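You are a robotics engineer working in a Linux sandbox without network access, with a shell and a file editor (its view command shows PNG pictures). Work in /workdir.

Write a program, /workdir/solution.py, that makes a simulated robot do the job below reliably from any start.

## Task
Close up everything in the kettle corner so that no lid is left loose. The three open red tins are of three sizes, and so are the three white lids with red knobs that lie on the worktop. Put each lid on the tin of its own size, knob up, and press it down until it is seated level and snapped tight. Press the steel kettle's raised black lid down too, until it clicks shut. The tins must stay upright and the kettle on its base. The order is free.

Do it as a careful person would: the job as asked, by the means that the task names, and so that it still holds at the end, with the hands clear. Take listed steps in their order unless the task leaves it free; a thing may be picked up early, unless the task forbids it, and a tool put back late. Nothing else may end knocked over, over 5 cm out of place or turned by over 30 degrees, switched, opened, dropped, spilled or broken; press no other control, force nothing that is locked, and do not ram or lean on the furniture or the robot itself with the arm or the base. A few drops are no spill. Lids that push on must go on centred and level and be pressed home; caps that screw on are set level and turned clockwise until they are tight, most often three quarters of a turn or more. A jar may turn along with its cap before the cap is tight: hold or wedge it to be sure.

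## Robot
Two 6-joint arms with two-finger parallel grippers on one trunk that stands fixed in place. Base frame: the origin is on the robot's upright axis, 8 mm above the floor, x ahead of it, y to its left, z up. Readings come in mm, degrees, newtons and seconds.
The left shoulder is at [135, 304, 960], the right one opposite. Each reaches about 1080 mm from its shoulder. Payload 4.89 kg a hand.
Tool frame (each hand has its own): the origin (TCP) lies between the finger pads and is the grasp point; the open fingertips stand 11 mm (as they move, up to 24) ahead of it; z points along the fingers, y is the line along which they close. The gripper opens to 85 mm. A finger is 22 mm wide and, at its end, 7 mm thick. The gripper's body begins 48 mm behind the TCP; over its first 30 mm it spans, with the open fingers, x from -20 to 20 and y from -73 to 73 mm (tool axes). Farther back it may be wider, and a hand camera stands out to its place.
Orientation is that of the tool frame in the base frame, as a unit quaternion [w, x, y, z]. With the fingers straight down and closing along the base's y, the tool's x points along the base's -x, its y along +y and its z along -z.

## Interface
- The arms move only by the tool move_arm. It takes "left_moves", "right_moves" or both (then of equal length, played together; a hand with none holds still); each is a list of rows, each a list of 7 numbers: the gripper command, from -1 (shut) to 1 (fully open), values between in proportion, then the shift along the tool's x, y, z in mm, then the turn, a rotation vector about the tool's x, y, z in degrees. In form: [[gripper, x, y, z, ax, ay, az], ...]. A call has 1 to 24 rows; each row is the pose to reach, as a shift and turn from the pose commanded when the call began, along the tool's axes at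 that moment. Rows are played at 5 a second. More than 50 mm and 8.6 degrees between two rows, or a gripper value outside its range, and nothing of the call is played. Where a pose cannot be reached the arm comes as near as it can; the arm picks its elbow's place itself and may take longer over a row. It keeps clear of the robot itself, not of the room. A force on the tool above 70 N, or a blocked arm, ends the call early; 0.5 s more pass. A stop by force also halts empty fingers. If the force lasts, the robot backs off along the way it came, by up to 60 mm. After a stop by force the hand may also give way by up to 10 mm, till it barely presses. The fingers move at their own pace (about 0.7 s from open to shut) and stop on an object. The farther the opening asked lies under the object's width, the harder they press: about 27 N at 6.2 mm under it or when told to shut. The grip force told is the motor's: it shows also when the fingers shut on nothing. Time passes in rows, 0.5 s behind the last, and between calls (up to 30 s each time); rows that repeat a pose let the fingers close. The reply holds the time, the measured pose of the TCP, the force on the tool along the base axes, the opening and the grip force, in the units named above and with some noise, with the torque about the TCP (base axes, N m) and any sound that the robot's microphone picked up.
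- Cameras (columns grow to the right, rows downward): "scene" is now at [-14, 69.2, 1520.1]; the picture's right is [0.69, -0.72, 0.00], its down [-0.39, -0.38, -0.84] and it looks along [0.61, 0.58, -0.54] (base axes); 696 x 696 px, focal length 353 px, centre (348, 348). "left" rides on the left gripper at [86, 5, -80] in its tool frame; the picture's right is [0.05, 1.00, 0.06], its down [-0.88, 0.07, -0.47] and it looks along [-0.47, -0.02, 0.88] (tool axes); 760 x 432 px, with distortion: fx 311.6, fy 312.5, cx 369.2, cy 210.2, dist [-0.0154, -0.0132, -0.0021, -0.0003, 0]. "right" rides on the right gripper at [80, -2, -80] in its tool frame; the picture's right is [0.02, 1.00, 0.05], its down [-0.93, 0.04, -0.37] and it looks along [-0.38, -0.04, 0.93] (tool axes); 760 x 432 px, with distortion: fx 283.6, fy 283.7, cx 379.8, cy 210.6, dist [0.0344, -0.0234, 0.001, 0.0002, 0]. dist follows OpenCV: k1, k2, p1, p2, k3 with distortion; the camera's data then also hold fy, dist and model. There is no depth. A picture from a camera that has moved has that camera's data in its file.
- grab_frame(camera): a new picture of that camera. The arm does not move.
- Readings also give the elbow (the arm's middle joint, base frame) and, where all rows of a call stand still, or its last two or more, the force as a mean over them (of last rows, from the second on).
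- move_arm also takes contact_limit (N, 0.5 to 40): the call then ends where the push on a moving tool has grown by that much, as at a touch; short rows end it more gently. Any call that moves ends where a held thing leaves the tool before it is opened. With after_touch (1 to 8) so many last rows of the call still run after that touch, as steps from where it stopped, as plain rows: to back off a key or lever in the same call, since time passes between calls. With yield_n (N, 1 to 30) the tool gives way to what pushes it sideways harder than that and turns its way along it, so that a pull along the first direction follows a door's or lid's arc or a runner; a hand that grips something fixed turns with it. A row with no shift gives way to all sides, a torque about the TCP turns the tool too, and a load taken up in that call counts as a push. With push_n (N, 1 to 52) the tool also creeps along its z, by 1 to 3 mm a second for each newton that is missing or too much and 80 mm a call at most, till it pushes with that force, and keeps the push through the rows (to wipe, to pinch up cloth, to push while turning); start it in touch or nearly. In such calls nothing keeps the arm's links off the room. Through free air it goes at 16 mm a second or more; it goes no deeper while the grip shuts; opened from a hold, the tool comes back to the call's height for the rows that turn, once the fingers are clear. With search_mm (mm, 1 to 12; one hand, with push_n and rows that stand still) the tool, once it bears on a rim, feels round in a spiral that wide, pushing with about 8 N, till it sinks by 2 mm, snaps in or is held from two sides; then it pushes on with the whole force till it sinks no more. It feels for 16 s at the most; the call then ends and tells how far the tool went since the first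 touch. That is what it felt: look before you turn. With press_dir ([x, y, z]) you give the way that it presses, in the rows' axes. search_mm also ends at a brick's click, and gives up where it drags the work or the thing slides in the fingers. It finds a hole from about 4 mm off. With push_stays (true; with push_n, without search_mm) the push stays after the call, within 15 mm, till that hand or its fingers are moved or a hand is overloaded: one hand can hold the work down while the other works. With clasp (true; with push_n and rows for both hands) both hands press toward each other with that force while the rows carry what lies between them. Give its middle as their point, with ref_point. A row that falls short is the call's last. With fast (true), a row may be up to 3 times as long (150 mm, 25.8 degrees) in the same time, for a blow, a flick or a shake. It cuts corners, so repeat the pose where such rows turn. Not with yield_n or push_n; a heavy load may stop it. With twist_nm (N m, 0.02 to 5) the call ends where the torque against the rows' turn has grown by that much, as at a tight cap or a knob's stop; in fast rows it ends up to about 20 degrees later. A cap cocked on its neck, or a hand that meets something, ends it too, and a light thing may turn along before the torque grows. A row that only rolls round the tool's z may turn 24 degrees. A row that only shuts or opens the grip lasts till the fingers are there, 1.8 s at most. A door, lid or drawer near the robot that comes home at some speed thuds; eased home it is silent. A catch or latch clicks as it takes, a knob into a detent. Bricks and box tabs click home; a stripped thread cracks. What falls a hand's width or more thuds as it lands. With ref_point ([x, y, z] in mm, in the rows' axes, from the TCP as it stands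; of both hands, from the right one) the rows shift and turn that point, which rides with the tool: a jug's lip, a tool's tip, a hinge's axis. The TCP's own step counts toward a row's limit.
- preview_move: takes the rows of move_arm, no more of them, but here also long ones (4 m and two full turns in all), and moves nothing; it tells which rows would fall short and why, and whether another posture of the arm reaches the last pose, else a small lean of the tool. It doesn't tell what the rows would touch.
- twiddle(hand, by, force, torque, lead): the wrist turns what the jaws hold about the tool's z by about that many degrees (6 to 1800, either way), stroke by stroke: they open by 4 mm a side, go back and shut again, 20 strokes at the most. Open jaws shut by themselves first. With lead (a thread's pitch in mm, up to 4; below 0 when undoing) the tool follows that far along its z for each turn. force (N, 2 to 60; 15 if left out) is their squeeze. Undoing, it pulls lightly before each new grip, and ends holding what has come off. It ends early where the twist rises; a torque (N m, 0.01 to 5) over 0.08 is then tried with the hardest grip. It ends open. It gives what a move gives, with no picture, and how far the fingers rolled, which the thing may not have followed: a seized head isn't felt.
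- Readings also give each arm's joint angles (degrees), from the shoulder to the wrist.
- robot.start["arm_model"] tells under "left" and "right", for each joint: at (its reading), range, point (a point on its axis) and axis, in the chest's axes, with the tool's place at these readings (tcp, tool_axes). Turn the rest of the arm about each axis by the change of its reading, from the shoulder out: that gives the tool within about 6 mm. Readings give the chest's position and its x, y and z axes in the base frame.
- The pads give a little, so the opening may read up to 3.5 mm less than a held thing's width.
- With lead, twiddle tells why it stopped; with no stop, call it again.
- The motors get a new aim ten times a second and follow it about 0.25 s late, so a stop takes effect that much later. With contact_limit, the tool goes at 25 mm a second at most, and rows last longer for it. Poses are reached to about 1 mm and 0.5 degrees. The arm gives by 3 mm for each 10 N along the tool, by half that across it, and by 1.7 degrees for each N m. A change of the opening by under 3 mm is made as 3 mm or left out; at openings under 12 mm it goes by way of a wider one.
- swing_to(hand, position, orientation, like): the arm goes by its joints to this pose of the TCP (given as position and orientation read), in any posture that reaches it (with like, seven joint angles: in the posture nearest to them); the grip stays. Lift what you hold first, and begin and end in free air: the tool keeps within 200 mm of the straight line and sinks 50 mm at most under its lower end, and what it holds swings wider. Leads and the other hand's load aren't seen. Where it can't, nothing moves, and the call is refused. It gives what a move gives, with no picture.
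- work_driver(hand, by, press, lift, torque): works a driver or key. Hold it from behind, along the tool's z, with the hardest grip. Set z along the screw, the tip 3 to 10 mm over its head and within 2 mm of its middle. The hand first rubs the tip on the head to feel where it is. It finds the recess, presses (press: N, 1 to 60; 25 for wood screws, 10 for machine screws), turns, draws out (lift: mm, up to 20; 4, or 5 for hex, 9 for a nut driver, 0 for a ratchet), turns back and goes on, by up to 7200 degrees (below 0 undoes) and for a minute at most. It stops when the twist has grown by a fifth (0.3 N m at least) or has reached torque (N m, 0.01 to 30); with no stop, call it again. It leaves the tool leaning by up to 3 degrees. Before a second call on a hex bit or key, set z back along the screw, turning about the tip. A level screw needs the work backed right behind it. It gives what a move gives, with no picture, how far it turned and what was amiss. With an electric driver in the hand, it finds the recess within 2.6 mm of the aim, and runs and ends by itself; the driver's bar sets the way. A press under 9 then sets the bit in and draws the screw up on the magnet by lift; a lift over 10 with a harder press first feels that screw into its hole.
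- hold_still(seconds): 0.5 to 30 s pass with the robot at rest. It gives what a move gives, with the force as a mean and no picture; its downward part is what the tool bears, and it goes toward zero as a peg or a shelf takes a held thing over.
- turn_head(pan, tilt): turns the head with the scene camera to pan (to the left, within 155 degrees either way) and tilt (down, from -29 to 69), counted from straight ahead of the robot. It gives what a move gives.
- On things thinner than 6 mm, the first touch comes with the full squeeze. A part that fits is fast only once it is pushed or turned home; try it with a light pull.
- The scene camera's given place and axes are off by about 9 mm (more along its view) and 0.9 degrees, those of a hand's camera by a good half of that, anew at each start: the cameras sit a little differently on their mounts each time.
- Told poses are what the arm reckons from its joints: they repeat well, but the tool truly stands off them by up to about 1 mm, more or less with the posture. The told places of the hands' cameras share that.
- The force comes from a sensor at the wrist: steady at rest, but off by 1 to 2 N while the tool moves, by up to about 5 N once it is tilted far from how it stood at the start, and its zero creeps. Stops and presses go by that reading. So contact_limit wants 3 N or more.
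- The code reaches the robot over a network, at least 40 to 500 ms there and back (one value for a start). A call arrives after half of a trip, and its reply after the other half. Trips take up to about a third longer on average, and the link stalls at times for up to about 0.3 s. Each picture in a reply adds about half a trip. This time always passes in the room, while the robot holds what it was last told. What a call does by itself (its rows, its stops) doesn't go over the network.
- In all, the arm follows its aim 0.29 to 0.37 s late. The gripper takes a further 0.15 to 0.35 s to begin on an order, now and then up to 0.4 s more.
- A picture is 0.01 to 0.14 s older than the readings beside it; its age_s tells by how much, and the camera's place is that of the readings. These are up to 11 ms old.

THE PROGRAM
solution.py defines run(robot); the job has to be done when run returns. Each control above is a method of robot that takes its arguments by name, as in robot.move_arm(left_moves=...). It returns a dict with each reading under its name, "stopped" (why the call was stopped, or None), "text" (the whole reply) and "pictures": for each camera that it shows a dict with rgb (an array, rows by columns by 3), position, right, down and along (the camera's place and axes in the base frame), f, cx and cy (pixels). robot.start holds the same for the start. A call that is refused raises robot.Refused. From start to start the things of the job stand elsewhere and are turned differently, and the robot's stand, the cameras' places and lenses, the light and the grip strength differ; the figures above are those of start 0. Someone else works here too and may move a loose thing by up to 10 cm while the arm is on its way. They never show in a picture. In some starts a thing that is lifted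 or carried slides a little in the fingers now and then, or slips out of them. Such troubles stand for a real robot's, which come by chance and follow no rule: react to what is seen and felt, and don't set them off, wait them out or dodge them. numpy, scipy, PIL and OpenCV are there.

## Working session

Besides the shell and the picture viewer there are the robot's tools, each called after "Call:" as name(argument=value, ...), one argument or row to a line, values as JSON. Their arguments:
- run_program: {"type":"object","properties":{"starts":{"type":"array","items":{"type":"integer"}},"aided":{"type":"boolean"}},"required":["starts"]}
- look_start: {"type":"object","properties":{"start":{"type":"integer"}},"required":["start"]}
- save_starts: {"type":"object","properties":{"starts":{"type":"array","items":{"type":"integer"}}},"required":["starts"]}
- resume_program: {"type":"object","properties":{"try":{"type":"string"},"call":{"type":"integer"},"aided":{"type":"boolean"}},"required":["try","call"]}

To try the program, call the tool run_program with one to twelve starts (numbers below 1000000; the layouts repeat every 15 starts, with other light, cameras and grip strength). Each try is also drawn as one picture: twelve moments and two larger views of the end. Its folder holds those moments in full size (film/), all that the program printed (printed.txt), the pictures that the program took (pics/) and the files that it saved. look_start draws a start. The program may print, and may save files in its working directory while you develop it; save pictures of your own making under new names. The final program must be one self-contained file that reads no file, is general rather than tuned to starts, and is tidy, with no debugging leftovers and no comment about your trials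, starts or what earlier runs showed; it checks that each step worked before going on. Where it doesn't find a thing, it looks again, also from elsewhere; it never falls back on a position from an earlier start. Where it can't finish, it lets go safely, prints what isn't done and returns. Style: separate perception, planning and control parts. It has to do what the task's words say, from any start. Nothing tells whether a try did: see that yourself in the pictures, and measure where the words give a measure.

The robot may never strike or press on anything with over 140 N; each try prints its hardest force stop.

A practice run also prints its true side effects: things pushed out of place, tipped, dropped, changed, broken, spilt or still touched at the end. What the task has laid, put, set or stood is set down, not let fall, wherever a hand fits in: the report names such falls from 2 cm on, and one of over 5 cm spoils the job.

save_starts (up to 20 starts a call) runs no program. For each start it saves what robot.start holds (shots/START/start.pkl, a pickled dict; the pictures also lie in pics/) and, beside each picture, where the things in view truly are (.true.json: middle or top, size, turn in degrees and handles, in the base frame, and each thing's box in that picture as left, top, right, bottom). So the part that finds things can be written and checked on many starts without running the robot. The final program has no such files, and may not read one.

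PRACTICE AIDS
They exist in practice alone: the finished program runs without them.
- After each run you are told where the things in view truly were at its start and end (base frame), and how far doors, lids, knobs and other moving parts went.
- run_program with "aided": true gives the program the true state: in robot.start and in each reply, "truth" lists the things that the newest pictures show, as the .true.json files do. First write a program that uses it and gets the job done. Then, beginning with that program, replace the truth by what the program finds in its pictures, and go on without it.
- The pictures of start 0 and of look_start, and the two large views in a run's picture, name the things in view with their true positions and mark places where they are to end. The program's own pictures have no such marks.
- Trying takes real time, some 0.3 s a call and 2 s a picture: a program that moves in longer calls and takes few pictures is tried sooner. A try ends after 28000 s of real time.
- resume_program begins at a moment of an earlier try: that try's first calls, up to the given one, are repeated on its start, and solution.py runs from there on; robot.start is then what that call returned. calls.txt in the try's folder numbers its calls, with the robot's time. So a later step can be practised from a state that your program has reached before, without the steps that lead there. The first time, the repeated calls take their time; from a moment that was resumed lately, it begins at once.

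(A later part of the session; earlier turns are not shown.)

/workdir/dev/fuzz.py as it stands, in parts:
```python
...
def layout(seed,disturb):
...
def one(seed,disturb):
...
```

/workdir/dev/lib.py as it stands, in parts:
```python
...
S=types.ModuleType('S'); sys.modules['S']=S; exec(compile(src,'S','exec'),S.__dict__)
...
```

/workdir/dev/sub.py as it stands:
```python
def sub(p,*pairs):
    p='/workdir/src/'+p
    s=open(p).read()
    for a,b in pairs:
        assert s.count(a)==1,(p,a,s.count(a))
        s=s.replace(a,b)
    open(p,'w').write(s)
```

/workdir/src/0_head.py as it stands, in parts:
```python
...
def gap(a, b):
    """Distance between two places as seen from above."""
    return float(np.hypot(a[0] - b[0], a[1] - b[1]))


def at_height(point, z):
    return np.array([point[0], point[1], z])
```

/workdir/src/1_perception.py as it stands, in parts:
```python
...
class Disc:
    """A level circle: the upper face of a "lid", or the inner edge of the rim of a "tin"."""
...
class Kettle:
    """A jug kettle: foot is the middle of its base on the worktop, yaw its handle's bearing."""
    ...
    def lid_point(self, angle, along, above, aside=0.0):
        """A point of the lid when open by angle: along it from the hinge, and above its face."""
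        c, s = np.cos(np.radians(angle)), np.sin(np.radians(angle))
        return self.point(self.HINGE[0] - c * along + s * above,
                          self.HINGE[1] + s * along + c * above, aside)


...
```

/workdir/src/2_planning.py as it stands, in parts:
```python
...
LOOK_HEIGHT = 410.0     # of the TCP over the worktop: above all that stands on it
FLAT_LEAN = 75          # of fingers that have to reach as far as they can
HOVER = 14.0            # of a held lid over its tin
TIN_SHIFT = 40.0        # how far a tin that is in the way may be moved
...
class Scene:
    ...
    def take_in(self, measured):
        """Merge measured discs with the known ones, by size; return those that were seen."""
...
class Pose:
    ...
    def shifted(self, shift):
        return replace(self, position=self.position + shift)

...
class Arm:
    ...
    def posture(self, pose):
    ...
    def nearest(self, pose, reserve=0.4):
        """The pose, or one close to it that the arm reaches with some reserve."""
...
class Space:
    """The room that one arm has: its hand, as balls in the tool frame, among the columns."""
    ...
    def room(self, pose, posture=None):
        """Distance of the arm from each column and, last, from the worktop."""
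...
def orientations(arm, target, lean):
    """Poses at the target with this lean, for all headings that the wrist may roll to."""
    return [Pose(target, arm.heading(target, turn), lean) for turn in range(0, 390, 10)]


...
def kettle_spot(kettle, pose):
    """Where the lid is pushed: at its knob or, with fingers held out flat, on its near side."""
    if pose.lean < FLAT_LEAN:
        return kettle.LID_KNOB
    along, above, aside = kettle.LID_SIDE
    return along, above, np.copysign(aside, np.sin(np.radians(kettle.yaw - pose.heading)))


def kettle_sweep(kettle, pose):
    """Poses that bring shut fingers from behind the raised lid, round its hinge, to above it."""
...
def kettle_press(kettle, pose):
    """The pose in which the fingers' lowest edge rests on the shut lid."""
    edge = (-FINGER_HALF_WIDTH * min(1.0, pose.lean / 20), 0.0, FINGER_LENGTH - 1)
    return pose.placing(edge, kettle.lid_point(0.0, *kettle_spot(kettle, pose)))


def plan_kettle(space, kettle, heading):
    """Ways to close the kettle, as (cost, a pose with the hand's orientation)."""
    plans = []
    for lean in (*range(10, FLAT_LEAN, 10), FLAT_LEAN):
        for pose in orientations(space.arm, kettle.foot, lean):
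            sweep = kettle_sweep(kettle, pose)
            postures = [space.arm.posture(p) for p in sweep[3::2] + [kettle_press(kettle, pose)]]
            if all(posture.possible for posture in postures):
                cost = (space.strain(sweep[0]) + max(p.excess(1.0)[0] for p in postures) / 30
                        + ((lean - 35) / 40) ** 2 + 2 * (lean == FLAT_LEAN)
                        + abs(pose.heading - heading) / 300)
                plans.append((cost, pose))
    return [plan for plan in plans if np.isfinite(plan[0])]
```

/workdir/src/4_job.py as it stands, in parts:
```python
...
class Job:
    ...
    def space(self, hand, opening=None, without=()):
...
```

```bash
cd /workdir && cat src/1_perception.py
```

```text
# ======================================================================================
# Perception
# ======================================================================================

class View:
    """A picture and its camera; mount corrects the told camera (shift, then turn)."""

    def __init__(self, picture, mount=(0.0,) * 6):
        self.rgb = np.asarray(picture["rgb"], np.float32)
        axes = np.column_stack([picture[k] for k in ("right", "down", "along")])
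        self.told = np.array(picture["position"], float), Rotation.from_matrix(axes).as_matrix()
        self.focal = np.array([picture["f"], picture.get("fy", picture["f"])])
        self.middle = np.array([picture["cx"], picture["cy"]])
        self.dist = np.array(picture.get("dist", np.zeros(5)), float)
        self.remount(np.array(mount))

    def remount(self, mount):
        position, axes = self.told
        self.position = position + axes @ mount[:3]
        self.axes = axes @ Rotation.from_rotvec(mount[3:], degrees=True).as_matrix()

    def rays(self, points):
        """Directions to the points, in the camera's axes."""
        return unit((points - self.position) @ self.axes)

    def pixels(self, rays):
        depth = np.maximum(rays[..., 2], 0.1)
        x, y = rays[..., 0] / depth, rays[..., 1] / depth
        k1, k2, p1, p2, k3 = self.dist
        r2 = np.minimum(x * x + y * y, 1.3 * np.sum((self.middle / self.focal) ** 2))
        gain = 1 + r2 * (k1 + r2 * (k2 + r2 * k3))
        bent = np.stack([x * gain + 2 * p1 * x * y + p2 * (r2 + 2 * x * x),
                         y * gain + 2 * p2 * x * y + p1 * (r2 + 2 * y * y)], -1)
        return np.where(rays[..., 2:] > 0.1, bent * self.focal + self.middle - 0.5, -100.0)

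    def colours(self, points):
        """Colours at a two-dimensional array of points; NaN outside the picture."""
        pixels = self.pixels(self.rays(points)).astype(np.float32)
        return cv2.remap(self.rgb, pixels, None, cv2.INTER_LINEAR, borderValue=(np.nan,) * 3)

    def on_plane(self, rays, z):
        """Where the rays meet the level plane at height z."""
        ways = rays @ self.axes.T
        return self.position + ways * (z - self.position[2]) / ways[..., 2:]

    def grain(self, point):
        """Size of a pixel at the point."""
        return max((point - self.position) @ self.axes[:, 2], 50.0) / self.focal[0]


@dataclass(eq=False)
class Disc:
    """A level circle: the upper face of a "lid", or the inner edge of the rim of a "tin"."""
    kind: str
    centre: np.ndarray
    radius: float


@dataclass(eq=False)
class Sighting:
    """The outline of a disc in one view, as a cone of rays."""
    kind: str
    view: View
    rays: np.ndarray

    def disc(self, z):
        """The disc that was seen, if it lies at height z."""
        points = self.view.on_plane(self.rays, z)
        centre = points.mean(0)
        return Disc(self.kind, centre, float(np.linalg.norm(points - centre, axis=1).mean()))


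def paleness(rgb):
    """Lowest on red paint, highest on white; wood and the black hob lie between."""
    return 2.5 * np.log(rgb[..., 1] + 10) - 1.5 * np.log(rgb[..., 0] + 10)


def redness(rgb):
    return np.log((rgb[..., 0] + 10) / (rgb[..., 1] + 10))


def lightness(rgb):
    """Sets black plastic off from wood, steel and wall."""
    return np.log(rgb[..., 0] + 10)


def typical(values):
    """Median of the values that lie inside the picture."""
    values = values[np.isfinite(values)]
    return np.median(values) if values.size else np.nan


def plane_grid(centre, half, step):
    ticks = step * np.arange(-np.ceil(half / step), np.ceil(half / step) + 1)
    x, y = np.meshgrid(ticks, ticks)
    return centre + np.stack([x, y, np.zeros_like(x)], -1)


def circle_votes(plane, radius, step):
    """For each cell of a map, the share of a circle round it on which the map rises outward."""
    dy, dx = np.nan_to_num(np.gradient(cv2.GaussianBlur(plane, (5, 5), 0.9)))
    slope = np.sqrt(dx * dx + dy * dy + 0.06 ** 2)
    cells = plane_grid(np.zeros(3), radius + 2 * step, step)
    distance = np.linalg.norm(cells, axis=-1) + 1e-6
    ring = np.clip(1 - np.abs(distance - radius) / step, 0, 1)
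    ring /= ring.sum() * distance
    return sum(cv2.filter2D(d / slope, -1, ring * cells[..., i], borderType=cv2.BORDER_CONSTANT)
               for i, d in enumerate((dx, dy)))


def peaks(votes, apart):
    """Cells of the local maxima, the highest first."""
    cells = np.argwhere((votes > 0.1) & (votes == ndimage.maximum_filter(votes, apart)))
    return sorted(map(tuple, cells), key=lambda cell: -votes[cell])


def find_edges(view, kind, outline, spokes, span):
    """How far out along each spoke the edge lies from the outline, and whether it is distinct."""
    grain = view.grain(outline.mean(0))
    step = grain / 4
    offsets = np.arange(-span - 2 * grain, span + 2 * grain, step)
    rgb = view.colours(outline[:, None] + spokes[:, None] * offsets[:, None])
    profile = -rgb[..., 1] / 100 if kind == "lid" else paleness(rgb)
    rise = np.nan_to_num(ndimage.gaussian_filter1d(profile, 2.5, axis=1, order=1, mode="nearest"))
    k = np.argmax(rise * (np.abs(offsets) < span), 1).clip(1, len(offsets) - 2)
    before, top, after = (rise[np.arange(len(k)), k + i] for i in (-1, 0, 1))
    fine = np.clip(0.5 * (before - after) / np.minimum(before - 2 * top + after, -1e-9), -1, 1)
    return offsets[k] + step * fine, top > max(0.15 * np.percentile(top, 80), 1e-3)


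def trace_disc(view, disc):
    """Fit a roughly known disc to its edge; also tell on what share of it the edge was found."""
    spokes = level(np.arange(0, 360, 4.0))
    design = np.column_stack([spokes[:, :2], np.ones(len(spokes))])
    grain = view.grain(disc.centre)
    slack = 0.5 + 0.6 * grain
    for span in (5, 2, 2):
        outline = disc.centre + disc.radius * spokes
        edge, distinct = find_edges(view, disc.kind, outline, spokes, span + 2 * grain)
        if distinct.mean() < 0.3:
            return disc, 0.0
        fit = np.zeros(3)
        for width in (4 * slack + 2.5, 3 * slack + 1.5, 2 * slack + 0.5) + (1.5 * slack,) * 3:
            weight = distinct * np.clip(1 - ((edge - design @ fit) / width) ** 2, 0, 1)
            fit = np.linalg.lstsq(design * weight[:, None], edge * weight, rcond=None)[0]
        disc = Disc(disc.kind, disc.centre + at_height(fit, 0), disc.radius + fit[2])
    return disc, np.mean(distinct & (np.abs(edge - design @ fit) < slack))


def has_right_colours(view, disc):
    """A tin is deep red inside; a lid is plain white with a red knob over its middle."""
    spokes = level(np.arange(0, 360, 10.0))[:, None]
    rgb = view.colours(disc.centre + spokes * disc.radius * np.c_[[0.55, 0.7, 0.85, 1.25]])
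    face, border, outside = rgb[:, :3], rgb[:, 2], rgb[:, 3]
    pale, red = typical(paleness(border)), typical(redness(border))
    if disc.kind == "tin":
        return red > 0.6 and typical(paleness(outside)) - pale > 0.7
    knob = view.colours(disc.centre + KNOB_TOP * UP + spokes * np.c_[[2.0, 5.0]])
    return (typical(np.abs(paleness(face) - typical(paleness(face)))) < 0.17
            and pale - typical(paleness(outside)) > 0.25
            and pale - typical(paleness(knob)) > 0.6
            and typical(redness(knob)) - red > 0.15)


def find_discs(view, kind, around, half=450.0, radii=np.arange(33, 60, 2.5)):
    """Sightings of lids or open tins in the level square about a place."""
    step = 2.5
    grid = plane_grid(around, half, step)
    plane = paleness(view.colours(grid)) * (1 if kind == "tin" else -1)
    votes = np.array([circle_votes(plane, radius, step) for radius in radii])
    best, size = votes.max(0), votes.argmax(0)
    found = []
    for cell in peaks(best * (best > 0.5), 25):
        disc, share = trace_disc(view, Disc(kind, grid[cell], radii[size[cell]]))
        if share > 0.62 and has_right_colours(view, disc):
            outline = disc.centre + disc.radius * level(np.arange(0, 360, 45.0))
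            found.append(Sighting(kind, view, view.rays(outline)))
    return found


def find_lids_and_tins(view, around, half=450.0):
    """Sightings of both kinds about a place on the worktop."""
    return (find_discs(view, "lid", around + LID_THICKNESS * UP, half, np.arange(36, 76, 2.5))
            + find_discs(view, "tin", around + USUAL_TIN_HEIGHT * UP, half))


def find_work_area(view):
    """Rough middle of the lids and tins that the head camera sees, or None."""
    ahead = at_height(800 * level(bearing(view.axes[:, 2])), USUAL_WORKTOP)
    places = [s.disc(USUAL_WORKTOP + USUAL_TIN_HEIGHT * (s.kind == "tin")).centre
              for s in find_lids_and_tins(view, ahead, 600.0)]
    return at_height(np.mean(places, 0), USUAL_WORKTOP) if len(places) >= 2 else None


def triangulate(sightings):
    normal, target = np.zeros((3, 3)), np.zeros(3)
    for s in sightings:
        way = unit(s.disc(0.0).centre - s.view.position)
        across = np.eye(3) - np.outer(way, way)
        normal += across
        target += across @ s.view.position
    return np.linalg.lstsq(normal, target, rcond=None)[0]


def group_sightings(sightings):
    """Sort sightings from several views into groups that each show one disc."""
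    def agreeing(a, b):
        centre = triangulate([a, b])
        if not -60 < centre[2] - USUAL_WORKTOP < 200:
            return []
        radius = a.disc(centre[2]).radius
        seen = [(s, s.disc(centre[2])) for s in left if s.kind == a.kind]
        return [s for s, d in seen if gap(d.centre, centre) < 12 and abs(d.radius - radius) < 3]

    left, groups = list(sightings), []
    while True:
        best = max((agreeing(a, b) for a, b in itertools.combinations(left, 2)
                    if a.kind == b.kind and gap(a.view.position, b.view.position) > 60),
                   key=len, default=[])
        if len(best) < 2:
            return groups
        groups.append(best)
        left = [s for s in left if s not in best]


def measure_discs(groups, views):
    """Fit the discs, and the error in the camera's mount, to all sightings at once."""
    mount_spread = np.array([3.0, 3.0, 6.0, 0.35, 0.35, 0.35])

    def misfits(x):
        for view in views:
            view.remount(x[:6] * mount_spread)
        parts = [x[:6]]
        for group, (*centre, radius) in zip(groups, x[6:].reshape(-1, 4)):
            for s in group:
                off = np.linalg.norm(s.view.on_plane(s.rays, centre[2]) - centre, axis=1) - radius
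                parts.append(off / (0.6 if s.kind == "lid" else 1.0))
        return np.concatenate(parts)

    guess = [np.zeros(6)]
    for group in groups:
        centre = triangulate(group)
        guess.append([*centre, group[0].disc(centre[2]).radius])
    x = least_squares(misfits, np.concatenate(guess), loss="soft_l1", f_scale=2.0).x
    misfits(x)
    discs = [Disc(g[0].kind, row[:3], row[3]) for g, row in zip(groups, x[6:].reshape(-1, 4))]
    return discs, x[:6] * mount_spread


def find_again(view, disc, others):
    """Where the view shows a known disc now, or None; sightings of the others are passed over."""
    def misfit(sighting, known):
        seen = sighting.disc(known.centre[2])
        return abs(seen.radius - known.radius) + gap(seen.centre, known.centre) / 100

    matches = []
    for s in find_discs(view, disc.kind, disc.centre, 210.0, disc.radius + np.array([-1, 1.5])):
        rivals = [misfit(s, other) for other in others if other.kind == disc.kind]
        seen = s.disc(disc.centre[2])
        if abs(seen.radius - disc.radius) < 3 and misfit(s, disc) < min(rivals, default=np.inf):
            matches.append((misfit(s, disc), seen.centre))
    return min(matches, key=lambda match: match[0])[1] if matches else None


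def rim_shows(view, tin, side):
    """Whether the part of a tin's rim that faces this bearing is where it should be."""
    spokes = level(side + np.arange(-65, 66, 5.0))[:, None]
    pale = paleness(view.colours(tin.centre + spokes * (tin.radius + np.c_[[-3, 2, 4, 6]])))
    return np.mean(pale[:, 1:].max(1) - pale[:, 0] > 1.0) > 0.65


def find_held_lid(view, lid):
    """Centre of a lid in the fingers, given where it is thought to be."""
    disc, share = trace_disc(view, lid)
    if share < 0.4:
        return None
    return view.position + (disc.centre - view.position) * lid.radius / disc.radius


@dataclass(eq=False)
class Kettle:
    """A jug kettle: foot is the middle of its base on the worktop, yaw its handle's bearing."""
    foot: np.ndarray
    yaw: float
    scale: float = 1.0
    shut: bool = False

    BASE_RADIUS = 86.0
    HANDLE = np.array([(105, 66), (117, 90), (117, 115), (117, 140), (117, 165), (115, 190),
                       (100, 208)], float)
    HINGE = (61.0, 225.0)
    LID_RADIUS = 57.0
    LID_KNOB = (72.0, 29.0, 0.0)
    LID_SIDE = (52.0, 10.0, 35.0)
    OPEN_ANGLE = 82.0

    def point(self, out, up, aside=0.0):
        """A point of the kettle: out toward the handle, up, and aside along the hinge."""
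        return self.foot + self.scale * (out * level(self.yaw) + up * UP
                                         + aside * level(self.yaw + 90))

    def lid_point(self, angle, along, above, aside=0.0):
        """A point of the lid when open by angle: along it from the hinge, and above its face."""
        c, s = np.cos(np.radians(angle)), np.sin(np.radians(angle))
        return self.point(self.HINGE[0] - c * along + s * above,
                          self.HINGE[1] + s * along + c * above, aside)


def kettle_evidence(views, kettle):
    """How well black parts show (-1 to 1) where the base, handle and raised lid should be."""
    def darker(view, part, *surroundings):
        light = lightness(view.colours(np.stack([part, *surroundings])))
        return np.tanh(2 * (light[1:].min(0) - light[0]))

    def across(view, curve):
        return unit(np.cross(np.gradient(curve, axis=0), curve - view.position))

    handle = kettle.point(kettle.HANDLE[:, :1], kettle.HANDLE[:, 1:])
    turn = np.radians(np.c_[-100:101:20])
    inset = kettle.LID_RADIUS - 5
    rim = kettle.lid_point(kettle.OPEN_ANGLE, kettle.LID_RADIUS + inset * np.cos(turn), 0.0,
                           inset * np.sin(turn))
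    parts = []
    for view in views:
        near = kettle.scale * level(bearing(view.position - kettle.foot) + np.arange(-75, 76, 10))
        beside = 19 * across(view, handle)
        beyond = 13 * across(view, rim)
        beyond *= np.sign(np.sum(beyond * (rim - rim.mean(0)), 1, keepdims=True))
        parts.append([darker(view, *(kettle.foot + (kettle.BASE_RADIUS + out) * near + up * UP
                                     for out, up in ((-4, 18), (6, 0), (-14, 50)))),
                      darker(view, handle, handle + beside, handle - beside),
                      darker(view, rim, rim + beyond)])
    parts = [np.concatenate(part) for part in zip(*parts)]
    return np.array([np.nansum(p) / (np.isfinite(p).sum() + 0.1 * len(p)) for p in parts])


def find_kettle(views, around):
    """The kettle near a place on the worktop, or None."""
    def fitted(foot):
        yaw = max(range(0, 360, 6), key=lambda y: kettle_evidence(views, Kettle(foot, y)).sum())

        def varied(x):
            return Kettle(foot + at_height(x, 0), yaw + x[2], 1 + np.clip(x[3] / 200, -0.1, 0.1))

        options = {"initial_simplex": np.vstack([np.zeros(4), 5 * np.eye(4)]),
                   "xatol": 0.5, "fatol": 0.01}
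        return varied(minimize(lambda x: -kettle_evidence(views, varied(x)).sum(), np.zeros(4),
                               method="Nelder-Mead", options=options).x)

    step = 6.0
    grid = plane_grid(around + 15 * UP, 600.0, step)
    votes = sum(circle_votes(lightness(v.colours(grid)), Kettle.BASE_RADIUS + 4, step)
                for v in views)
    kettles = [fitted(at_height(grid[cell], around[2])) for cell in peaks(votes, 11)[:8]]
    scored = [(kettle_evidence(views, kettle), kettle) for kettle in kettles]
    scored = [(e.sum(), kettle) for e, kettle in scored if e[0] > 0.4 and e[1] > 0.3]
    return max(scored, key=lambda entry: entry[0])[1] if scored else None
```

```bash
cd /workdir && cat dev/fuzz.py; cat src/dbg.py; cat build.sh; cat dev/brief.sh; cat dev/sub.py; cat dev/lib.py; ls runs
```

```text
import sys,io,contextlib,time; sys.path.insert(0,'/workdir/dev')
from lib import *
ST={s:pickle.load(open(f'/workdir/shots/{s}/start.pkl','rb')) for s in (0,1,5)}
def layout(seed,disturb):
    g=np.random.default_rng(seed)
    R=[42,47,52,40,45,50]
    def ok(P,m): return all(np.linalg.norm(P[i]-P[j])>R[i]+R[j]+m for i in range(6) for j in range(i)) and all(np.linalg.norm(p)>r+100 and np.linalg.norm(p-[-85,-78])>r+30 and p[0]-r>-350 and p[1]-r>-430 for p,r in zip(P,R))
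    while True:
        P=np.array([(-250,-40),(-155,-332),(20,-332),(-265,-260),(-55,-260),(220,-300)],float)+g.uniform(-1,1,(6,2))*[(15,20),(20,8),(20,8),(55,130),(90,56),(90,60)]
        if ok(P,30): break
    rob=np.array([g.uniform(-160,50),g.uniform(-1060,-1005)]); yaw=g.choice([0,0,0,0,45,-45])+g.uniform(-12,6)
    who=-1
    if disturb:
        who=g.integers(6)
        while True:
            Q=P.copy(); Q[who]+=g.uniform(40,100)*S.level(g.uniform(0,360))[:2]
            if ok(Q,15): P=Q; break
    n=S.level(yaw); u=S.level(yaw-90); top=g.uniform(900,917)
    w=lambda p,z:S.at_height((p[0]-rob[0])*u+(p[1]-rob[1])*n,top+z)
    discs=[('lid',w(P[i],4.5),R[i]-.3) for i in range(3)]+[('tin',w(P[3+i],90+15*i),R[3+i]-3.1) for i in range(3)]
    return discs,w((0,0),0),yaw+g.uniform(125,137),ST[0 if yaw>20 else 5 if yaw<-20 else 1],(who,P.round().astype(int).tolist(),rob.round(),round(yaw))
def play(h,poses,**o):
    h.pose=poses[-1]; h.aimed_axes=h.pose.axes; CNT[0]+=len(poses)
    for p in poses:
        q=h.arm.posture(p)
        if q.stretch>816 or abs(q.roll)>178: print('BEYOND',round(q.stretch),round(q.roll),sys._getframe(2).f_code.co_name); break
    x,y,z,w=S.Rotation.from_matrix(h.aimed_axes).as_quat()
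    h.reply={f'{h.side}_position':h.pose.position,f'{h.side}_orientation':[w,x,y,z],f'{h.side}_opening':h.opening or (23. if h.lid or h.pose.position[2]<1060 else 0)}
CNT=[0]
def feel(h,*w,limit=4):
    f=sys._getframe(1); who=f.f_code.co_name; w=list(w); t=False
    if who=='grip_knob': w[-1]=w[-1].shifted(14.5*S.UP); t=True
    if who=='seat_lid': w[-1]=w[-1].shifted(8*S.UP); t=True
    if who=='put_down': w[-1]=w[-1].shifted(9*S.UP); t=True
    if who=='close_kettle' and len(w)==2: w[-1]=w[-1].shifted(30*S.UP); t=True
    h._play(h._steps(w,10.)); return t
S.Hand._play=play; S.Hand.feel=feel; S.Hand.press_until=lambda *a:True; S.Hand.look=lambda h:None
S.rim_shows=lambda *a:True; S.find_held_lid=lambda v,l:l.centre
S.Job.refresh=lambda j,h,v:j.scene.discs
def one(seed,disturb):
    discs,foot,yaw,st,info=layout(seed,disturb); CNT[0]=0
    S.find_work_area=lambda v:S.at_height(np.mean([d[1] for d in discs[1:]],0),foot[2])
    def survey(j,h,mid):
        for p in S.survey_poses(h.arm,h.camera,mid):
            with S.noting_failure('look'): j.travel(h,p); h.set_opening(0.)
        h.mount=np.zeros(6)
        if not j.scene.discs: j.scene.take_in([S.Disc(*d) for d in discs]); j.scene.kettle=S.Kettle(foot,yaw)
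        return j.scene.discs+[j.scene.kettle]
    S.Job.survey=survey; S.Job.ATTEMPTS=3
    o=io.StringIO(); j=S.Job(types.SimpleNamespace(start=st))
    with contextlib.redirect_stdout(o): j.run()
    L=[l for l in o.getvalue().splitlines() if not l.startswith(('Closed','Everything'))]
    sh=[round(S.gap(d.centre,e[1])) for d,e in zip(j.scene.discs[3:],discs[3:])]
    return L,sh,info,j
if __name__=='__main__':
    t=time.time(); seed=int(sys.argv[2]); n=bad=shifted=0
    while time.time()-t<float(sys.argv[3]):
        L,sh,info,j=one(seed,int(sys.argv[1])); n+=1; bad+=any(l.startswith('Not') for l in L); shifted+=max(sh)>0
        if L or max(sh)>45: print(seed,'moved',info[0],'reach',round(min(S.gap(h.arm.base,layout(seed,int(sys.argv[1]))[0][0][1]) for h in j.hands)),sh,[l.replace('While closing the tin of about ','')[:60] for l in dict.fromkeys(L)],flush=True)
        seed+=1
    print('n',n,'bad',bad,'shifted',shifted)


# ---------------- development logging (not part of the final program) ----------------
import time as _time, pickle as _pickle, traceback as _tb
np.set_printoptions(precision=1,suppress=True,linewidth=250)
_LOG=open('log.txt','w'); _T={}; _D=[]; _S={'t':0,'n':0}
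def _log(*a): print(*a,file=_LOG,flush=True)
def _near(kind,c):
    L=[t for k,t in _T.items() if k.endswith('tin' if kind=='tin' else 'tin lid')]
    return min(L,key=lambda t:gap(t['centre'],c)) if L else None
def _err(d):
    if isinstance(d,Kettle): return f'K{d.foot} {d.yaw:.0f} {d.scale:.2f}'
    t=_near(d.kind,d.centre)
    if t is None or gap(t['centre'],d.centre)>120: return f"{d.kind[0]}{d.radius:.1f}{d.centre}"
    z=t['foot_top_z'][1] if d.kind=='tin' else t['centre'][2]-9.5
    return f"{d.kind[0]}{d.radius:.1f}e{d.centre-[*t['centre'][:2],z]}"+(f"tilt{t['tilt']}" if t['tilt'] else '')
class _R:
    def __init__(s,r): s._r=r; s.start=r.start; s.Refused=r.Refused; s._note(r.start)
    def _note(s,rep):
        for t in rep.get('truth',[]):
            o=_T.get(t['name'])
            held=any(h.lid is not None and 'lid' in t['name'] and abs(t.get('size',[0])[0]/2-h.lid.radius)<2 for h in _S.get('hands',[]))
            if o and not held and np.linalg.norm(np.subtract(o['centre'],t['centre']))>3: _log('   TRUTH moved',t['name'],o['centre'],t['centre'],t.get('tilt'),t.get('now'))
            _T[t['name']]=t
    def __getattr__(s,n):
        def f(**k):
            rep=getattr(s._r,n)(**k); s._note(rep); _S['n']+=1
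            if n=='move_arm':
                h='left' if 'left_moves' in k else 'right'; _S['t']=rep['time']
                ex={a:b for a,b in rep.items() if ' hand' in a or a=='heard'}
                _log(f"  #{_S['n']} t{rep['time']} {h[0]} n{len(k[h+'_moves'])}",{a:b for a,b in k.items() if a in('push_n','contact_limit')} or '',rep[h+'_position'],'F',rep[h+'_ft_force'],'op',rep[h+'_opening'],('STOP '+rep['stopped'][10:110]) if rep['stopped'] else '',ex or '')
            if n=='grab_frame':
                p=dict(rep['pictures'][k['camera']]); p['rgb']=cv2.imencode('.png',p['rgb'])[1]
                h=next((h for h in _S['hands'] if h.side==k['camera']),None)
                _D.append(dict(n=_S['n'],cam=k['camera'],pic=p,truth=dict(_T),who=[f.name for f in _tb.extract_stack()][-3],
                   **(dict(mount=h.mount,tool=h.measured(),held=h.held if h.lid else None,radius=h.lid and h.lid.radius) if h else {}),
                   discs=[(d.kind,d.centre,d.radius) for d in _S['job'].scene.discs]))
            return rep
        return f
def _wrap(cls,name,after=None):
    g=getattr(cls,name)
    def f(self,*a,**k):
        if after is None: _log('>',name)
        t=_time.process_time(); r=g(self,*a,**k)
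        if after: _log(f"= {name} #{_S['n']} pic{len(_D)-1} cpu{_time.process_time()-t:.1f}",after(self,r,*a))
        return r
    setattr(cls,name,f)
for _n in 'close_kettle pick_lid grip_knob find_seat seat_lid let_go recover put_down turn_over make_room shift_tin'.split():
    if hasattr(Job,_n): _wrap(Job,_n)
_wrap(Job,'survey',lambda j,r,h,*a:f"{h.side} mount {h.mount} top {j.scene.middle[2]:.1f} "+' '.join(map(_err,r)))
_wrap(Job,'refresh',lambda j,r,*a:' '.join(map(_err,r)))
_wrap(Job,'choose',lambda j,r,*a:f"{r[0].side} heading {r[1].heading:.0f} lean {r[1].lean}")
_wrap(Job,'check_held_lid',lambda j,r,h,*a:f"held {h.held} {r} "+_err(h.lid))
_rs=rim_shows
def rim_shows(view,tin,side):
    spokes = level(side + np.arange(-65, 66, 5.0))[:, None]
    pale = paleness(view.colours(tin.centre + spokes * (tin.radius + np.c_[[-3, 2, 4, 6]])))
    d=pale[:, 1:].max(1) - pale[:, 0]; _D[-1]['rim']=(tin.centre,tin.radius,side)
    _log('= rim',np.percentile(d,[0,35,70]),_err(tin)); return _rs(view,tin,side)
def run(robot):
    j=Job(_R(robot)); _S['hands']=j.hands; _S['job']=j
    try: j.run()
    finally: _pickle.dump(_D,open('data.pkl','wb'))
#!/bin/bash
# ./build.sh [dbg]
cd /workdir; cat src/[0-9]_*.py > solution.py; [ "$1" = dbg ] && cat src/dbg.py >> solution.py; python3 -m py_compile solution.py; wc -l solution.py
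#!/bin/bash
for d in /workdir/runs/$1*; do echo "== $(basename $d) surveys $(grep -c '= survey' $d/log.txt) seats $(grep -c '> seat_lid' $d/log.txt) $(grep -E 'choose' $d/log.txt | cut -d' ' -f6,8,10 | tr '\n' ';') N $(grep -E "snap|click" $d/log.txt | grep -o "push_n': [0-9]*" | cut -d' ' -f2| tr '\n' ' ') $(grep -o 'tilt[0-9]*' $d/log.txt | tr '\n' ' ')"; grep -E "TRUTH moved.*tin|out of reach|thud" $d/log.txt | cut -c1-200 | head -5;  grep STOP $d/log.txt | grep -v contact_limit | cut -c1-200|head -3; done
def sub(p,*pairs):
    p='/workdir/src/'+p
    s=open(p).read()
    for a,b in pairs:
        assert s.count(a)==1,(p,a,s.count(a))
        s=s.replace(a,b)
    open(p,'w').write(s)
import sys,pickle,glob,types,cv2,numpy as np
src=''.join(open(f).read() for f in sorted(glob.glob('/workdir/src/[0-9]_*.py')))
S=types.ModuleType('S'); sys.modules['S']=S; exec(compile(src,'S','exec'),S.__dict__)
np.set_printoptions(precision=1,suppress=True,linewidth=200)
def load(run):
    D=pickle.load(open(f'/workdir/runs/{run}/data.pkl','rb'))
    for d in D: d['pic']['rgb']=cv2.imdecode(d['pic']['rgb'],1)
    return D
002_start1
003_start1
004_start1
005_start0
005_start2
006_start10
006_start11
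006_start18
006_start3
006_start4
006_start5
006_start6
006_start9
007_start0
007_start6
008_start0
008_start1
008_start2
008_start3
008_start4
008_start5
008_start7
008_start8
009_start10
009_start11
009_start12
009_start13
009_start14
009_start3
009_start4
009_start5
009_start9
010_start10
010_start101
010_start102
010_start103
010_start104
010_start25
011_start105
011_start106
011_start107
011_start108
011_start109
011_start110
011_start111
011_start112
012_start1
013_start12
013_start4
013_start6
```

```bash
cd /workdir && cat > /tmp/k.py <<'E'
import sys; sys.path.insert(0,'/workdir/dev')
from fuzz import *
for seed in (36,46,59):
    discs,foot,yaw,st,info=layout(seed,0)
    j=S.Job(types.SimpleNamespace(start=st)); j.scene.middle=S.at_height(np.mean([d[1] for d in discs[1:]],0),foot[2])
    j.scene.take_in([S.Disc(*d) for d in discs]); j.scene.kettle=k=S.Kettle(foot,yaw)
    print(seed,foot,yaw,[round(S.gap(h.arm.base,foot)) for h in j.hands],info[2:])
    h=min(j.hands,key=lambda h:S.gap(h.arm.base,foot)); sp=j.space(h,0.)
    for lean in (60,70,75):
      for pose in S.orientations(h.arm,foot,lean):
        sw=S.kettle_sweep(k,pose); ps=[h.arm.posture(p) for p in sw+[S.kettle_press(k,pose)]]
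        if max(p.stretch for p in ps[3:])<840 and abs(ps[0].skew)<45:
            print(lean,round(pose.heading),[round(p.stretch) for p in ps],'roll',round(ps[0].roll),'skew',round(ps[0].skew),sp.room(sw[0])[-9:])
E
python3 /tmp/k.py
```

```text
36 [1050.8   36.6  903. ] 128.74270154550416 [1062, 1091] (array([  -23., -1051.]), 3)
60 -21 [728, 750, 763, 776, 788, 799, 809, 817, 824, 827] roll -188 skew -14 [255.9  83.9 128.5  72.1 321.1  38.4  55.9  58.1 292.3]
60 -11 [730, 752, 766, 779, 791, 803, 813, 822, 828, 831] roll -181 skew -2 [255.8  83.6 128.1  72.1 320.8  37.9  55.2  58.  291.4]
60 319 [744, 765, 777, 790, 801, 812, 821, 829, 835, 837] roll 156 skew -35 [256.   84.3 129.   72.1 321.4  38.9  57.1  57.8 297. ]
60 329 [733, 754, 767, 779, 791, 802, 812, 820, 826, 829] roll 165 skew -24 [256.   84.1 128.8  72.1 321.3  38.7  56.5  58.  294.4]
60 339 [728, 750, 763, 776, 788, 799, 809, 817, 824, 827] roll 172 skew -14 [255.9  83.9 128.5  72.1 321.1  38.4  55.9  58.1 292.3]
60 349 [730, 752, 766, 779, 791, 803, 813, 822, 828, 831] roll 179 skew -2 [255.8  83.6 128.1  72.1 320.8  37.9  55.2  58.  291.4]
70 -21 [707, 729, 742, 755, 768, 779, 790, 799, 806, 808] roll -186 skew -15 [255.1  83.5 128.5  71.3 320.6  38.7  56.1  58.5 243.8]
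70 -11 [709, 732, 745, 759, 772, 784, 794, 803, 811, 813] roll -181 skew -3 [255.   83.2 128.   71.2 320.3  38.2  55.3  58.4 243.4]
70 -1 [719, 743, 756, 770, 783, 795, 806, 816, 823, 826] roll -176 skew 10 [254.9  82.8 127.4  71.2 319.9  37.6  54.5  58.1 243.6]
70 319 [726, 746, 759, 771, 783, 794, 804, 812, 819, 821] roll 163 skew -39 [255.2  83.9 129.   71.3 321.   39.3  57.4  58.2 247.5]
70 329 [713, 734, 747, 760, 772, 783, 793, 802, 809, 810] roll 169 skew -27 [255.2  83.7 128.8  71.3 320.8  39.1  56.8  58.4 245. ]
70 339 [707, 729, 742, 755, 768, 779, 790, 799, 806, 808] roll 174 skew -15 [255.1  83.5 128.5  71.3 320.6  38.7  56.1  58.5 243.8]
70 349 [709, 732, 745, 759, 772, 784, 794, 803, 811, 813] roll 179 skew -3 [255.   83.2 128.   71.2 320.3  38.2  55.3  58.4 243.4]
70 359 [719, 743, 756, 770, 783, 795, 806, 816, 823, 826] roll 184 skew 10 [254.9  82.8 127.4  71.2 319.9  37.6  54.5  58.1 243.6]
75 -21 [688, 712, 721, 730, 739, 747, 754, 761, 765, 764] roll -183 skew -13 [230.9  59.8 111.2  49.4 294.7  33.7  31.8  68.9 197. ]
75 -11 [692, 717, 726, 735, 744, 753, 760, 767, 772, 771] roll -180 skew 0 [230.8  59.6 110.9  49.5 294.5  33.6  31.3  69.1 196.9]
75 -1 [705, 730, 739, 749, 758, 767, 774, 781, 786, 786] roll -176 skew 13 [230.8  59.3 110.5  49.5 294.2  33.4  30.6  69.2 197.1]
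75 9 [725, 750, 760, 770, 779, 788, 796, 802, 808, 808] roll -172 skew 26 [230.7  58.9 109.9  49.6 293.7  33.1  29.8  69.2 197.7]
75 19 [750, 776, 786, 796, 805, 814, 822, 829, 834, 835] roll -168 skew 38 [230.6  58.4 109.2  49.6 293.3  32.6  29.   69.  199.1]
75 319 [705, 728, 736, 745, 753, 761, 768, 774, 778, 777] roll 168 skew -38 [230.9  59.8 111.3  49.1 294.9  33.3  32.5  67.9 199. ]
75 329 [693, 716, 725, 734, 742, 750, 757, 763, 768, 766] roll 173 skew -26 [230.9  59.9 111.3  49.3 294.9  33.5  32.2  68.5 197.7]
75 339 [688, 712, 721, 730, 739, 747, 754, 761, 765, 764] roll 177 skew -13 [230.9  59.8 111.2  49.4 294.7  33.7  31.8  68.9 197. ]
75 349 [692, 717, 726, 735, 744, 753, 760, 767, 772, 771] roll 180 skew 0 [230.8  59.6 110.9  49.5 294.5  33.6  31.3  69.1 196.9]
75 359 [705, 730, 739, 749, 758, 767, 774, 781, 786, 786] roll 184 skew 13 [230.8  59.3 110.5  49.5 294.2  33.4  30.6  69.2 197.1]
46 [1056.1   42.2  901.1] 128.17295912376161 [1065, 1098] (array([    7., -1057.]), 2)
60 -21 [731, 753, 766, 778, 791, 802, 811, 820, 826, 829] roll -188 skew -14 [255.9  83.9 128.5  72.1 321.   38.3  55.8  58.1 292.3]
60 -11 [733, 755, 768, 781, 794, 805, 815, 824, 831, 833] roll -181 skew -2 [255.8  83.6 128.   72.1 320.7  37.9  55.1  58.  291.4]
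60 319 [748, 768, 780, 792, 804, 814, 824, 831, 837, 840] roll 156 skew -35 [256.   84.3 129.   72.1 321.4  38.9  57.   57.9 297. ]
60 329 [736, 757, 770, 782, 794, 805, 814, 822, 829, 831] roll 165 skew -24 [255.9  84.1 128.8  72.1 321.3  38.7  56.5  58.  294.5]
60 339 [731, 753, 766, 778, 791, 802, 811, 820, 826, 829] roll 172 skew -14 [255.9  83.9 128.5  72.1 321.   38.3  55.8  58.1 292.3]
60 349 [733, 755, 768, 781, 794, 805, 815, 824, 831, 833] roll 179 skew -2 [255.8  83.6 128.   72.1 320.7  37.9  55.1  58.  291.4]
70 -21 [710, 732, 745, 758, 771, 782, 792, 801, 808, 810] roll -186 skew -15 [255.1  83.5 128.4  71.3 320.6  38.7  56.1  58.5 243.8]
70 -11 [712, 735, 748, 762, 774, 786, 797, 806, 813, 815] roll -181 skew -3 [255.   83.1 128.   71.2 320.2  38.2  55.3  58.4 243.4]
70 -1 [722, 746, 759, 773, 786, 798, 809, 818, 826, 828] roll -176 skew 10 [254.9  82.7 127.4  71.2 319.9  37.6  54.4  58.1 243.6]
70 319 [729, 750, 762, 774, 786, 797, 807, 815, 822, 823] roll 163 skew -39 [255.2  83.9 129.   71.3 320.9  39.3  57.4  58.3 247.5]
70 329 [716, 738, 750, 763, 775, 786, 796, 804, 811, 813] roll 169 skew -27 [255.2  83.7 128.8  71.3 320.8  39.1  56.8  58.4 245. ]
70 339 [710, 732, 745, 758, 771, 782, 792, 801, 808, 810] roll 174 skew -15 [255.1  83.5 128.4  71.3 320.6  38.7  56.1  58.5 243.8]
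70 349 [712, 735, 748, 762, 774, 786, 797, 806, 813, 815] roll 179 skew -3 [255.   83.1 128.   71.2 320.2  38.2  55.3  58.4 243.4]
70 359 [722, 746, 759, 773, 786, 798, 809, 818, 826, 828] roll 184 skew 10 [254.9  82.7 127.4  71.2 319.9  37.6  54.4  58.1 243.6]
75 -21 [691, 715, 724, 733, 741, 749, 757, 763, 768, 766] roll -184 skew -13 [230.9  59.8 111.2  49.4 294.7  33.7  31.8  68.9 197. ]
75 -11 [695, 719, 729, 738, 747, 755, 762, 769, 774, 773] roll -180 skew 0 [230.8  59.6 110.9  49.5 294.5  33.6  31.2  69.1 196.9]
75 -1 [707, 732, 742, 751, 760, 769, 776, 783, 788, 788] roll -176 skew 13 [230.8  59.3 110.4  49.5 294.1  33.4  30.5  69.2 197.1]
75 9 [727, 753, 762, 772, 781, 790, 798, 804, 810, 810] roll -172 skew 26 [230.7  58.9 109.9  49.6 293.7  33.1  29.8  69.2 197.7]
75 19 [753, 779, 788, 798, 808, 816, 824, 831, 836, 837] roll -168 skew 38 [230.6  58.4 109.2  49.6 293.2  32.6  28.9  69.  199. ]
75 319 [708, 730, 739, 748, 756, 763, 770, 776, 780, 779] roll 168 skew -38 [230.9  59.8 111.3  49.2 294.9  33.3  32.5  68.  199. ]
75 329 [696, 718, 727, 736, 745, 752, 759, 765, 770, 769] roll 173 skew -26 [230.9  59.9 111.3  49.3 294.9  33.6  32.2  68.5 197.7]
75 339 [691, 715, 724, 733, 741, 749, 757, 763, 768, 766] roll 176 skew -13 [230.9  59.8 111.2  49.4 294.7  33.7  31.8  68.9 197. ]
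75 349 [695, 719, 729, 738, 747, 755, 762, 769, 774, 773] roll 180 skew 0 [230.8  59.6 110.9  49.5 294.5  33.6  31.2  69.1 196.9]
75 359 [707, 732, 742, 751, 760, 769, 776, 783, 788, 788] roll 184 skew 13 [230.8  59.3 110.4  49.5 294.1  33.4  30.5  69.2 197.1]
59 [1064.8  -26.6  900.3] 141.16117920412583 [1099, 1079] (array([ -137., -1056.]), 6)
60 381 [793, 802, 810, 817, 823, 829, 833, 837, 839, 838] roll 181 skew 1 [255.6  82.9 126.9  72.1 320.   36.7  46.5  57.4 244.1]
60 21 [793, 802, 810, 817, 823, 829, 833, 837, 839, 838] roll -179 skew 1 [255.6  82.9 126.9  72.1 320.   36.7  46.5  57.4 244.1]
70 381 [774, 783, 791, 798, 804, 810, 815, 819, 822, 819] roll 181 skew 2 [254.8  82.3 126.8  71.2 319.4  36.9  48.6  57.7 243.4]
70 371 [784, 792, 799, 805, 811, 816, 821, 824, 827, 824] roll 176 skew -11 [254.9  82.8 127.4  71.2 319.9  37.6  54.5  58.1 237.9]
70 361 [801, 808, 814, 820, 825, 830, 834, 837, 839, 836] roll 171 skew -23 [255.   83.2 128.   71.2 320.3  38.2  55.3  58.4 205.9]
70 41 [777, 789, 798, 806, 813, 820, 826, 831, 835, 833] roll -170 skew 26 [254.5  81.3 125.2  71.2 318.4  35.3  25.6  56.6 244.9]
70 31 [772, 783, 790, 798, 805, 811, 817, 821, 825, 823] roll -175 skew 14 [254.7  81.8 126.   71.2 319.   36.1  38.3  57.2 243.8]
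70 21 [774, 783, 791, 798, 804, 810, 815, 819, 822, 819] roll -179 skew 2 [254.8  82.3 126.8  71.2 319.4  36.9  48.6  57.7 243.4]
70 11 [784, 792, 799, 805, 811, 816, 821, 824, 827, 824] roll -184 skew -11 [254.9  82.8 127.4  71.2 319.9  37.6  54.5  58.1 237.9]
70 1 [801, 808, 814, 820, 825, 830, 834, 837, 839, 836] roll -189 skew -23 [255.   83.2 128.   71.2 320.3  38.2  55.3  58.4 205.9]
75 381 [736, 747, 752, 757, 762, 766, 769, 772, 774, 770] roll 181 skew 4 [230.7  58.9 109.9  49.6 293.7  33.1  29.8  69.2 196.9]
75 371 [745, 755, 760, 764, 768, 772, 775, 777, 779, 775] roll 178 skew -9 [230.8  59.3 110.5  49.5 294.1  33.4  30.6  69.2 197. ]
75 361 [763, 771, 775, 779, 783, 786, 789, 791, 792, 788] roll 174 skew -22 [230.8  59.6 110.9  49.5 294.5  33.6  31.3  69.1 197.5]
75 351 [786, 794, 798, 801, 805, 807, 810, 812, 813, 809] roll 170 skew -34 [230.9  59.8 111.2  49.4 294.7  33.7  31.8  68.9 198.5]
75 51 [758, 773, 779, 785, 791, 796, 800, 804, 807, 804] roll -166 skew 41 [230.4  57.3 107.7  49.5 292.2  31.3  24.7  68.2 199.6]
75 41 [743, 757, 763, 768, 774, 779, 783, 786, 789, 786] roll -171 skew 29 [230.5  57.9 108.5  49.6 292.8  32.   28.1  68.6 198. ]
75 31 [736, 748, 753, 759, 764, 768, 772, 775, 778, 774] roll -175 skew 17 [230.6  58.4 109.2  49.6 293.3  32.6  29.   69.  197.2]
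75 21 [736, 747, 752, 757, 762, 766, 769, 772, 774, 770] roll -179 skew 4 [230.7  58.9 109.9  49.6 293.7  33.1  29.8  69.2 196.9]
75 11 [745, 755, 760, 764, 768, 772, 775, 777, 779, 775] roll -182 skew -9 [230.8  59.3 110.5  49.5 294.1  33.4  30.6  69.2 197. ]
75 1 [763, 771, 775, 779, 783, 786, 789, 791, 792, 788] roll -186 skew -22 [230.8  59.6 110.9  49.5 294.5  33.6  31.3  69.1 197.5]
```

```bash
cd /workdir && cat > /tmp/e.py <<'E'
import sys; sys.path.insert(0,'/workdir/dev')
from sub import sub
sub('1_perception.py',('''    LID_KNOB = (72.0, 29.0, 0.0)
    LID_SIDE = (52.0, 10.0, 35.0)
''','''    PUSH_SPOTS = ((72.0, 29.0, 0.0), (52.0, 10.0, 35.0), (52.0, 10.0, -35.0))   # knob, sides
'''))
sub('2_planning.py',('''FLAT_LEAN = 75          # of fingers that have to reach as far as they can
''',''),
('''    """Where the lid is pushed: at its knob or, with fingers held out flat, on its near side."""
    if pose.lean < FLAT_LEAN:
        return kettle.LID_KNOB
    along, above, aside = kettle.LID_SIDE
    return along, above, np.copysign(aside, np.sin(np.radians(kettle.yaw - pose.heading)))
''','''    """The spot of the kettle's lid that a planned pose is at."""
    return min(kettle.PUSH_SPOTS, key=lambda spot: gap(kettle.lid_point(0.0, *spot), pose.position))
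'''),
('''    """Ways to close the kettle, as (cost, a pose with the hand's orientation)."""
    plans = []
    for lean in (*range(10, FLAT_LEAN, 10), FLAT_LEAN):
        for pose in orientations(space.arm, kettle.foot, lean):
''','''    """Ways to close the kettle, by the lid's knob if it is in reach, as (cost, pose at the spot)."""
    plans = []
    for spot, lean in itertools.product(kettle.PUSH_SPOTS, range(10, 80, 10)):
        for pose in orientations(space.arm, kettle.lid_point(0.0, *spot), lean):
'''),
('''+ 2 * (lean == FLAT_LEAN)''','''+ abs(spot[2]) / 18'''))
E
python3 /tmp/e.py; (python3 dev/fuzz.py 0 30 200 > /tmp/f0.txt &  python3 dev/fuzz.py 1 1060 200 > /tmp/f1.txt; wait); cat /tmp/f0.txt /tmp/f1.txt; dev/brief.sh 011
```

```text
48 moved -1 reach 1047 [0, 0, 0] ['80 mm: neither hand can get at the lid.', 'Not closed: the tin of about 80 mm.']
n 35 bad 1 shifted 0
1068 moved 0 reach 1013 [0, 0, 0] ['80 mm: there is no clear way for the arm.', 'While putting a lid down: there is no clear way for the arm.', 'Not closed: the tin of about 80 mm.']
n 33 bad 1 shifted 1
== 011_start105 surveys 1 seats 3 left 66 40;left 138 6;left 141 18;left 194 24; N 12 18 12 12  tilt3 tilt3 tilt4 tilt4 
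== 011_start106 surveys 2 seats 3 right 342 60;right 320 24;right 342 24;left 308 48; N 18 18 18 18  
== 011_start107 surveys 2 seats 3 right 345 60;right 325 24;right 345 24;left 321 36; N 12 18 12 18  
== 011_start108 surveys 1 seats 3 left 67 40;left 88 24;left 153 24;left 197 24; N 18 12 12  
== 011_start109 surveys 2 seats 3 left 333 60;right 317 24;left 34 24;left 27 24; N 18 18 18 12  
== 011_start110 surveys 1 seats 3 right 306 40;right 267 24;right 265 24;right 265 24; N 12 12 18 12  tilt5 tilt3 tilt3 
== 011_start111 surveys 3 seats 3 right 343 70;right 318 24;right 340 24;left 310 54;left 310 42; N 12 18 18 18  tilt2 
== 011_start112 surveys 2 seats 3 right 347 70;right 336 24;right 357 24;left 323 36; N 18 18 12  
```

```bash
cd /workdir && cat > /tmp/k.py <<'E'
import sys; sys.path.insert(0,'/workdir/dev')
from fuzz import *
orig=S.Space.route; done=[0]
def route(sp,start,goal,lowest=-np.inf):
    try: return orig(sp,start,goal,lowest)
    except S.StepFailed:
        if not done[0]:
            done[0]=1
            print(start,goal,lowest); print(sp.columns); print(sp.room(start),sp.room(goal)); q=sp.arm.posture(start); print(q.stretch,q.roll,q.skew,sp.arm.base)
            for dz in (20,40,60,80,100,130):
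                p=start.shifted(dz*S.UP); n=sp.arm.nearest(p,0.2)
                print(dz,round(sp.arm.posture(p).stretch),sp.room(p).min(),n.position-p.position,n.heading,n.lean,sp.room(n).min(),sp.room(n).argmin())
        raise
S.Space.route=route
L,sh,info,j=one(1068,1); print(L,info)
E
python3 /tmp/k.py
```

```text
['Pose(position=array([1020.1,  121.5,  970.5]), heading=np.float64(312.48687342824), lean=36) Pose(position=array([ 787.9,  165.7, 1080.5]), heading=np.float64(312.48687342824), lean=36) 1088.5631850138525', '[[ 835.3  -11.5   46.7 1023.1]', ' [ 835.3  -11.5   14.  1046.1]', ' [ 772.1 -291.9   51.7 1038.1]', ' [ 772.1 -291.9   14.  1061.1]', ' [ 895.6  196.7   41.9 1003.6]', ' [ 835.3  -11.5   46.9 1018.6]', ' [ 772.1 -291.9   51.9 1033.6]', ' [1040.6  -31.7   88.   958.6]', ' [1040.6  -31.7   72.  1148.6]', ' [1047.7  -40.2   14.  1168.6]', ' [ 976.7   45.2   30.  1138.6]', ' [1104.6 -108.6   30.   958.6]]', '[118.8 151.5 380.4 418.1  25.4 118.7 380.2  12.2  28.2  95.3   8.2 160.4  23.5] [ 86.8 114.7 353.3 390.7  49.5  88.2 353.3 199.8 192.8 261.5 138.7 345.9 133.5]', '802.6373899961013 142.4052991910643 -23.904988404176187 [ 60.1 420.  960.1]', '20 807 8.177893526048116 [-5.7  1.8  0. ] 312.48687342824 36 6.262628633351703 10', '40 812 8.177893526048116 [-11.5   3.6   0. ] 312.48687342824 36 5.140895488581094 10', '60 817 8.177893526048116 [-17.2   5.3   0. ] 312.48687342824 36 4.878072168390069 10', '80 822 8.177893526048116 [-22.9   7.1   0. ] 312.48687342824 36 4.823110373168582 10', '100 828 8.177893526048116 [-28.6   8.9   0. ] 312.48687342824 36 4.191780121454954 10', '130 838 8.177893526048116 [-40.1  12.5   0. ] 312.48687342824 36 5.582266495638912 10', 'While closing the tin of about 80 mm: there is no clear way for the arm.', 'While putting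 a lid down: there is no clear way for the arm.', 'While closing the tin of about 80 mm: there is no clear way for the arm.', 'While putting a lid down: there is no clear way for the arm.', 'While closing the tin of about 80 mm: there is no clear way for the arm.', 'While putting a lid down: there is no clear way for the arm.', 'Not closed: the tin of about 80 mm.'] (np.int64(0), [[-147, -11], [-169, -330], [40, -332], [-232, -138], [-26, -205], [252, -276]], array([  -62., -1039.]), 2)
```

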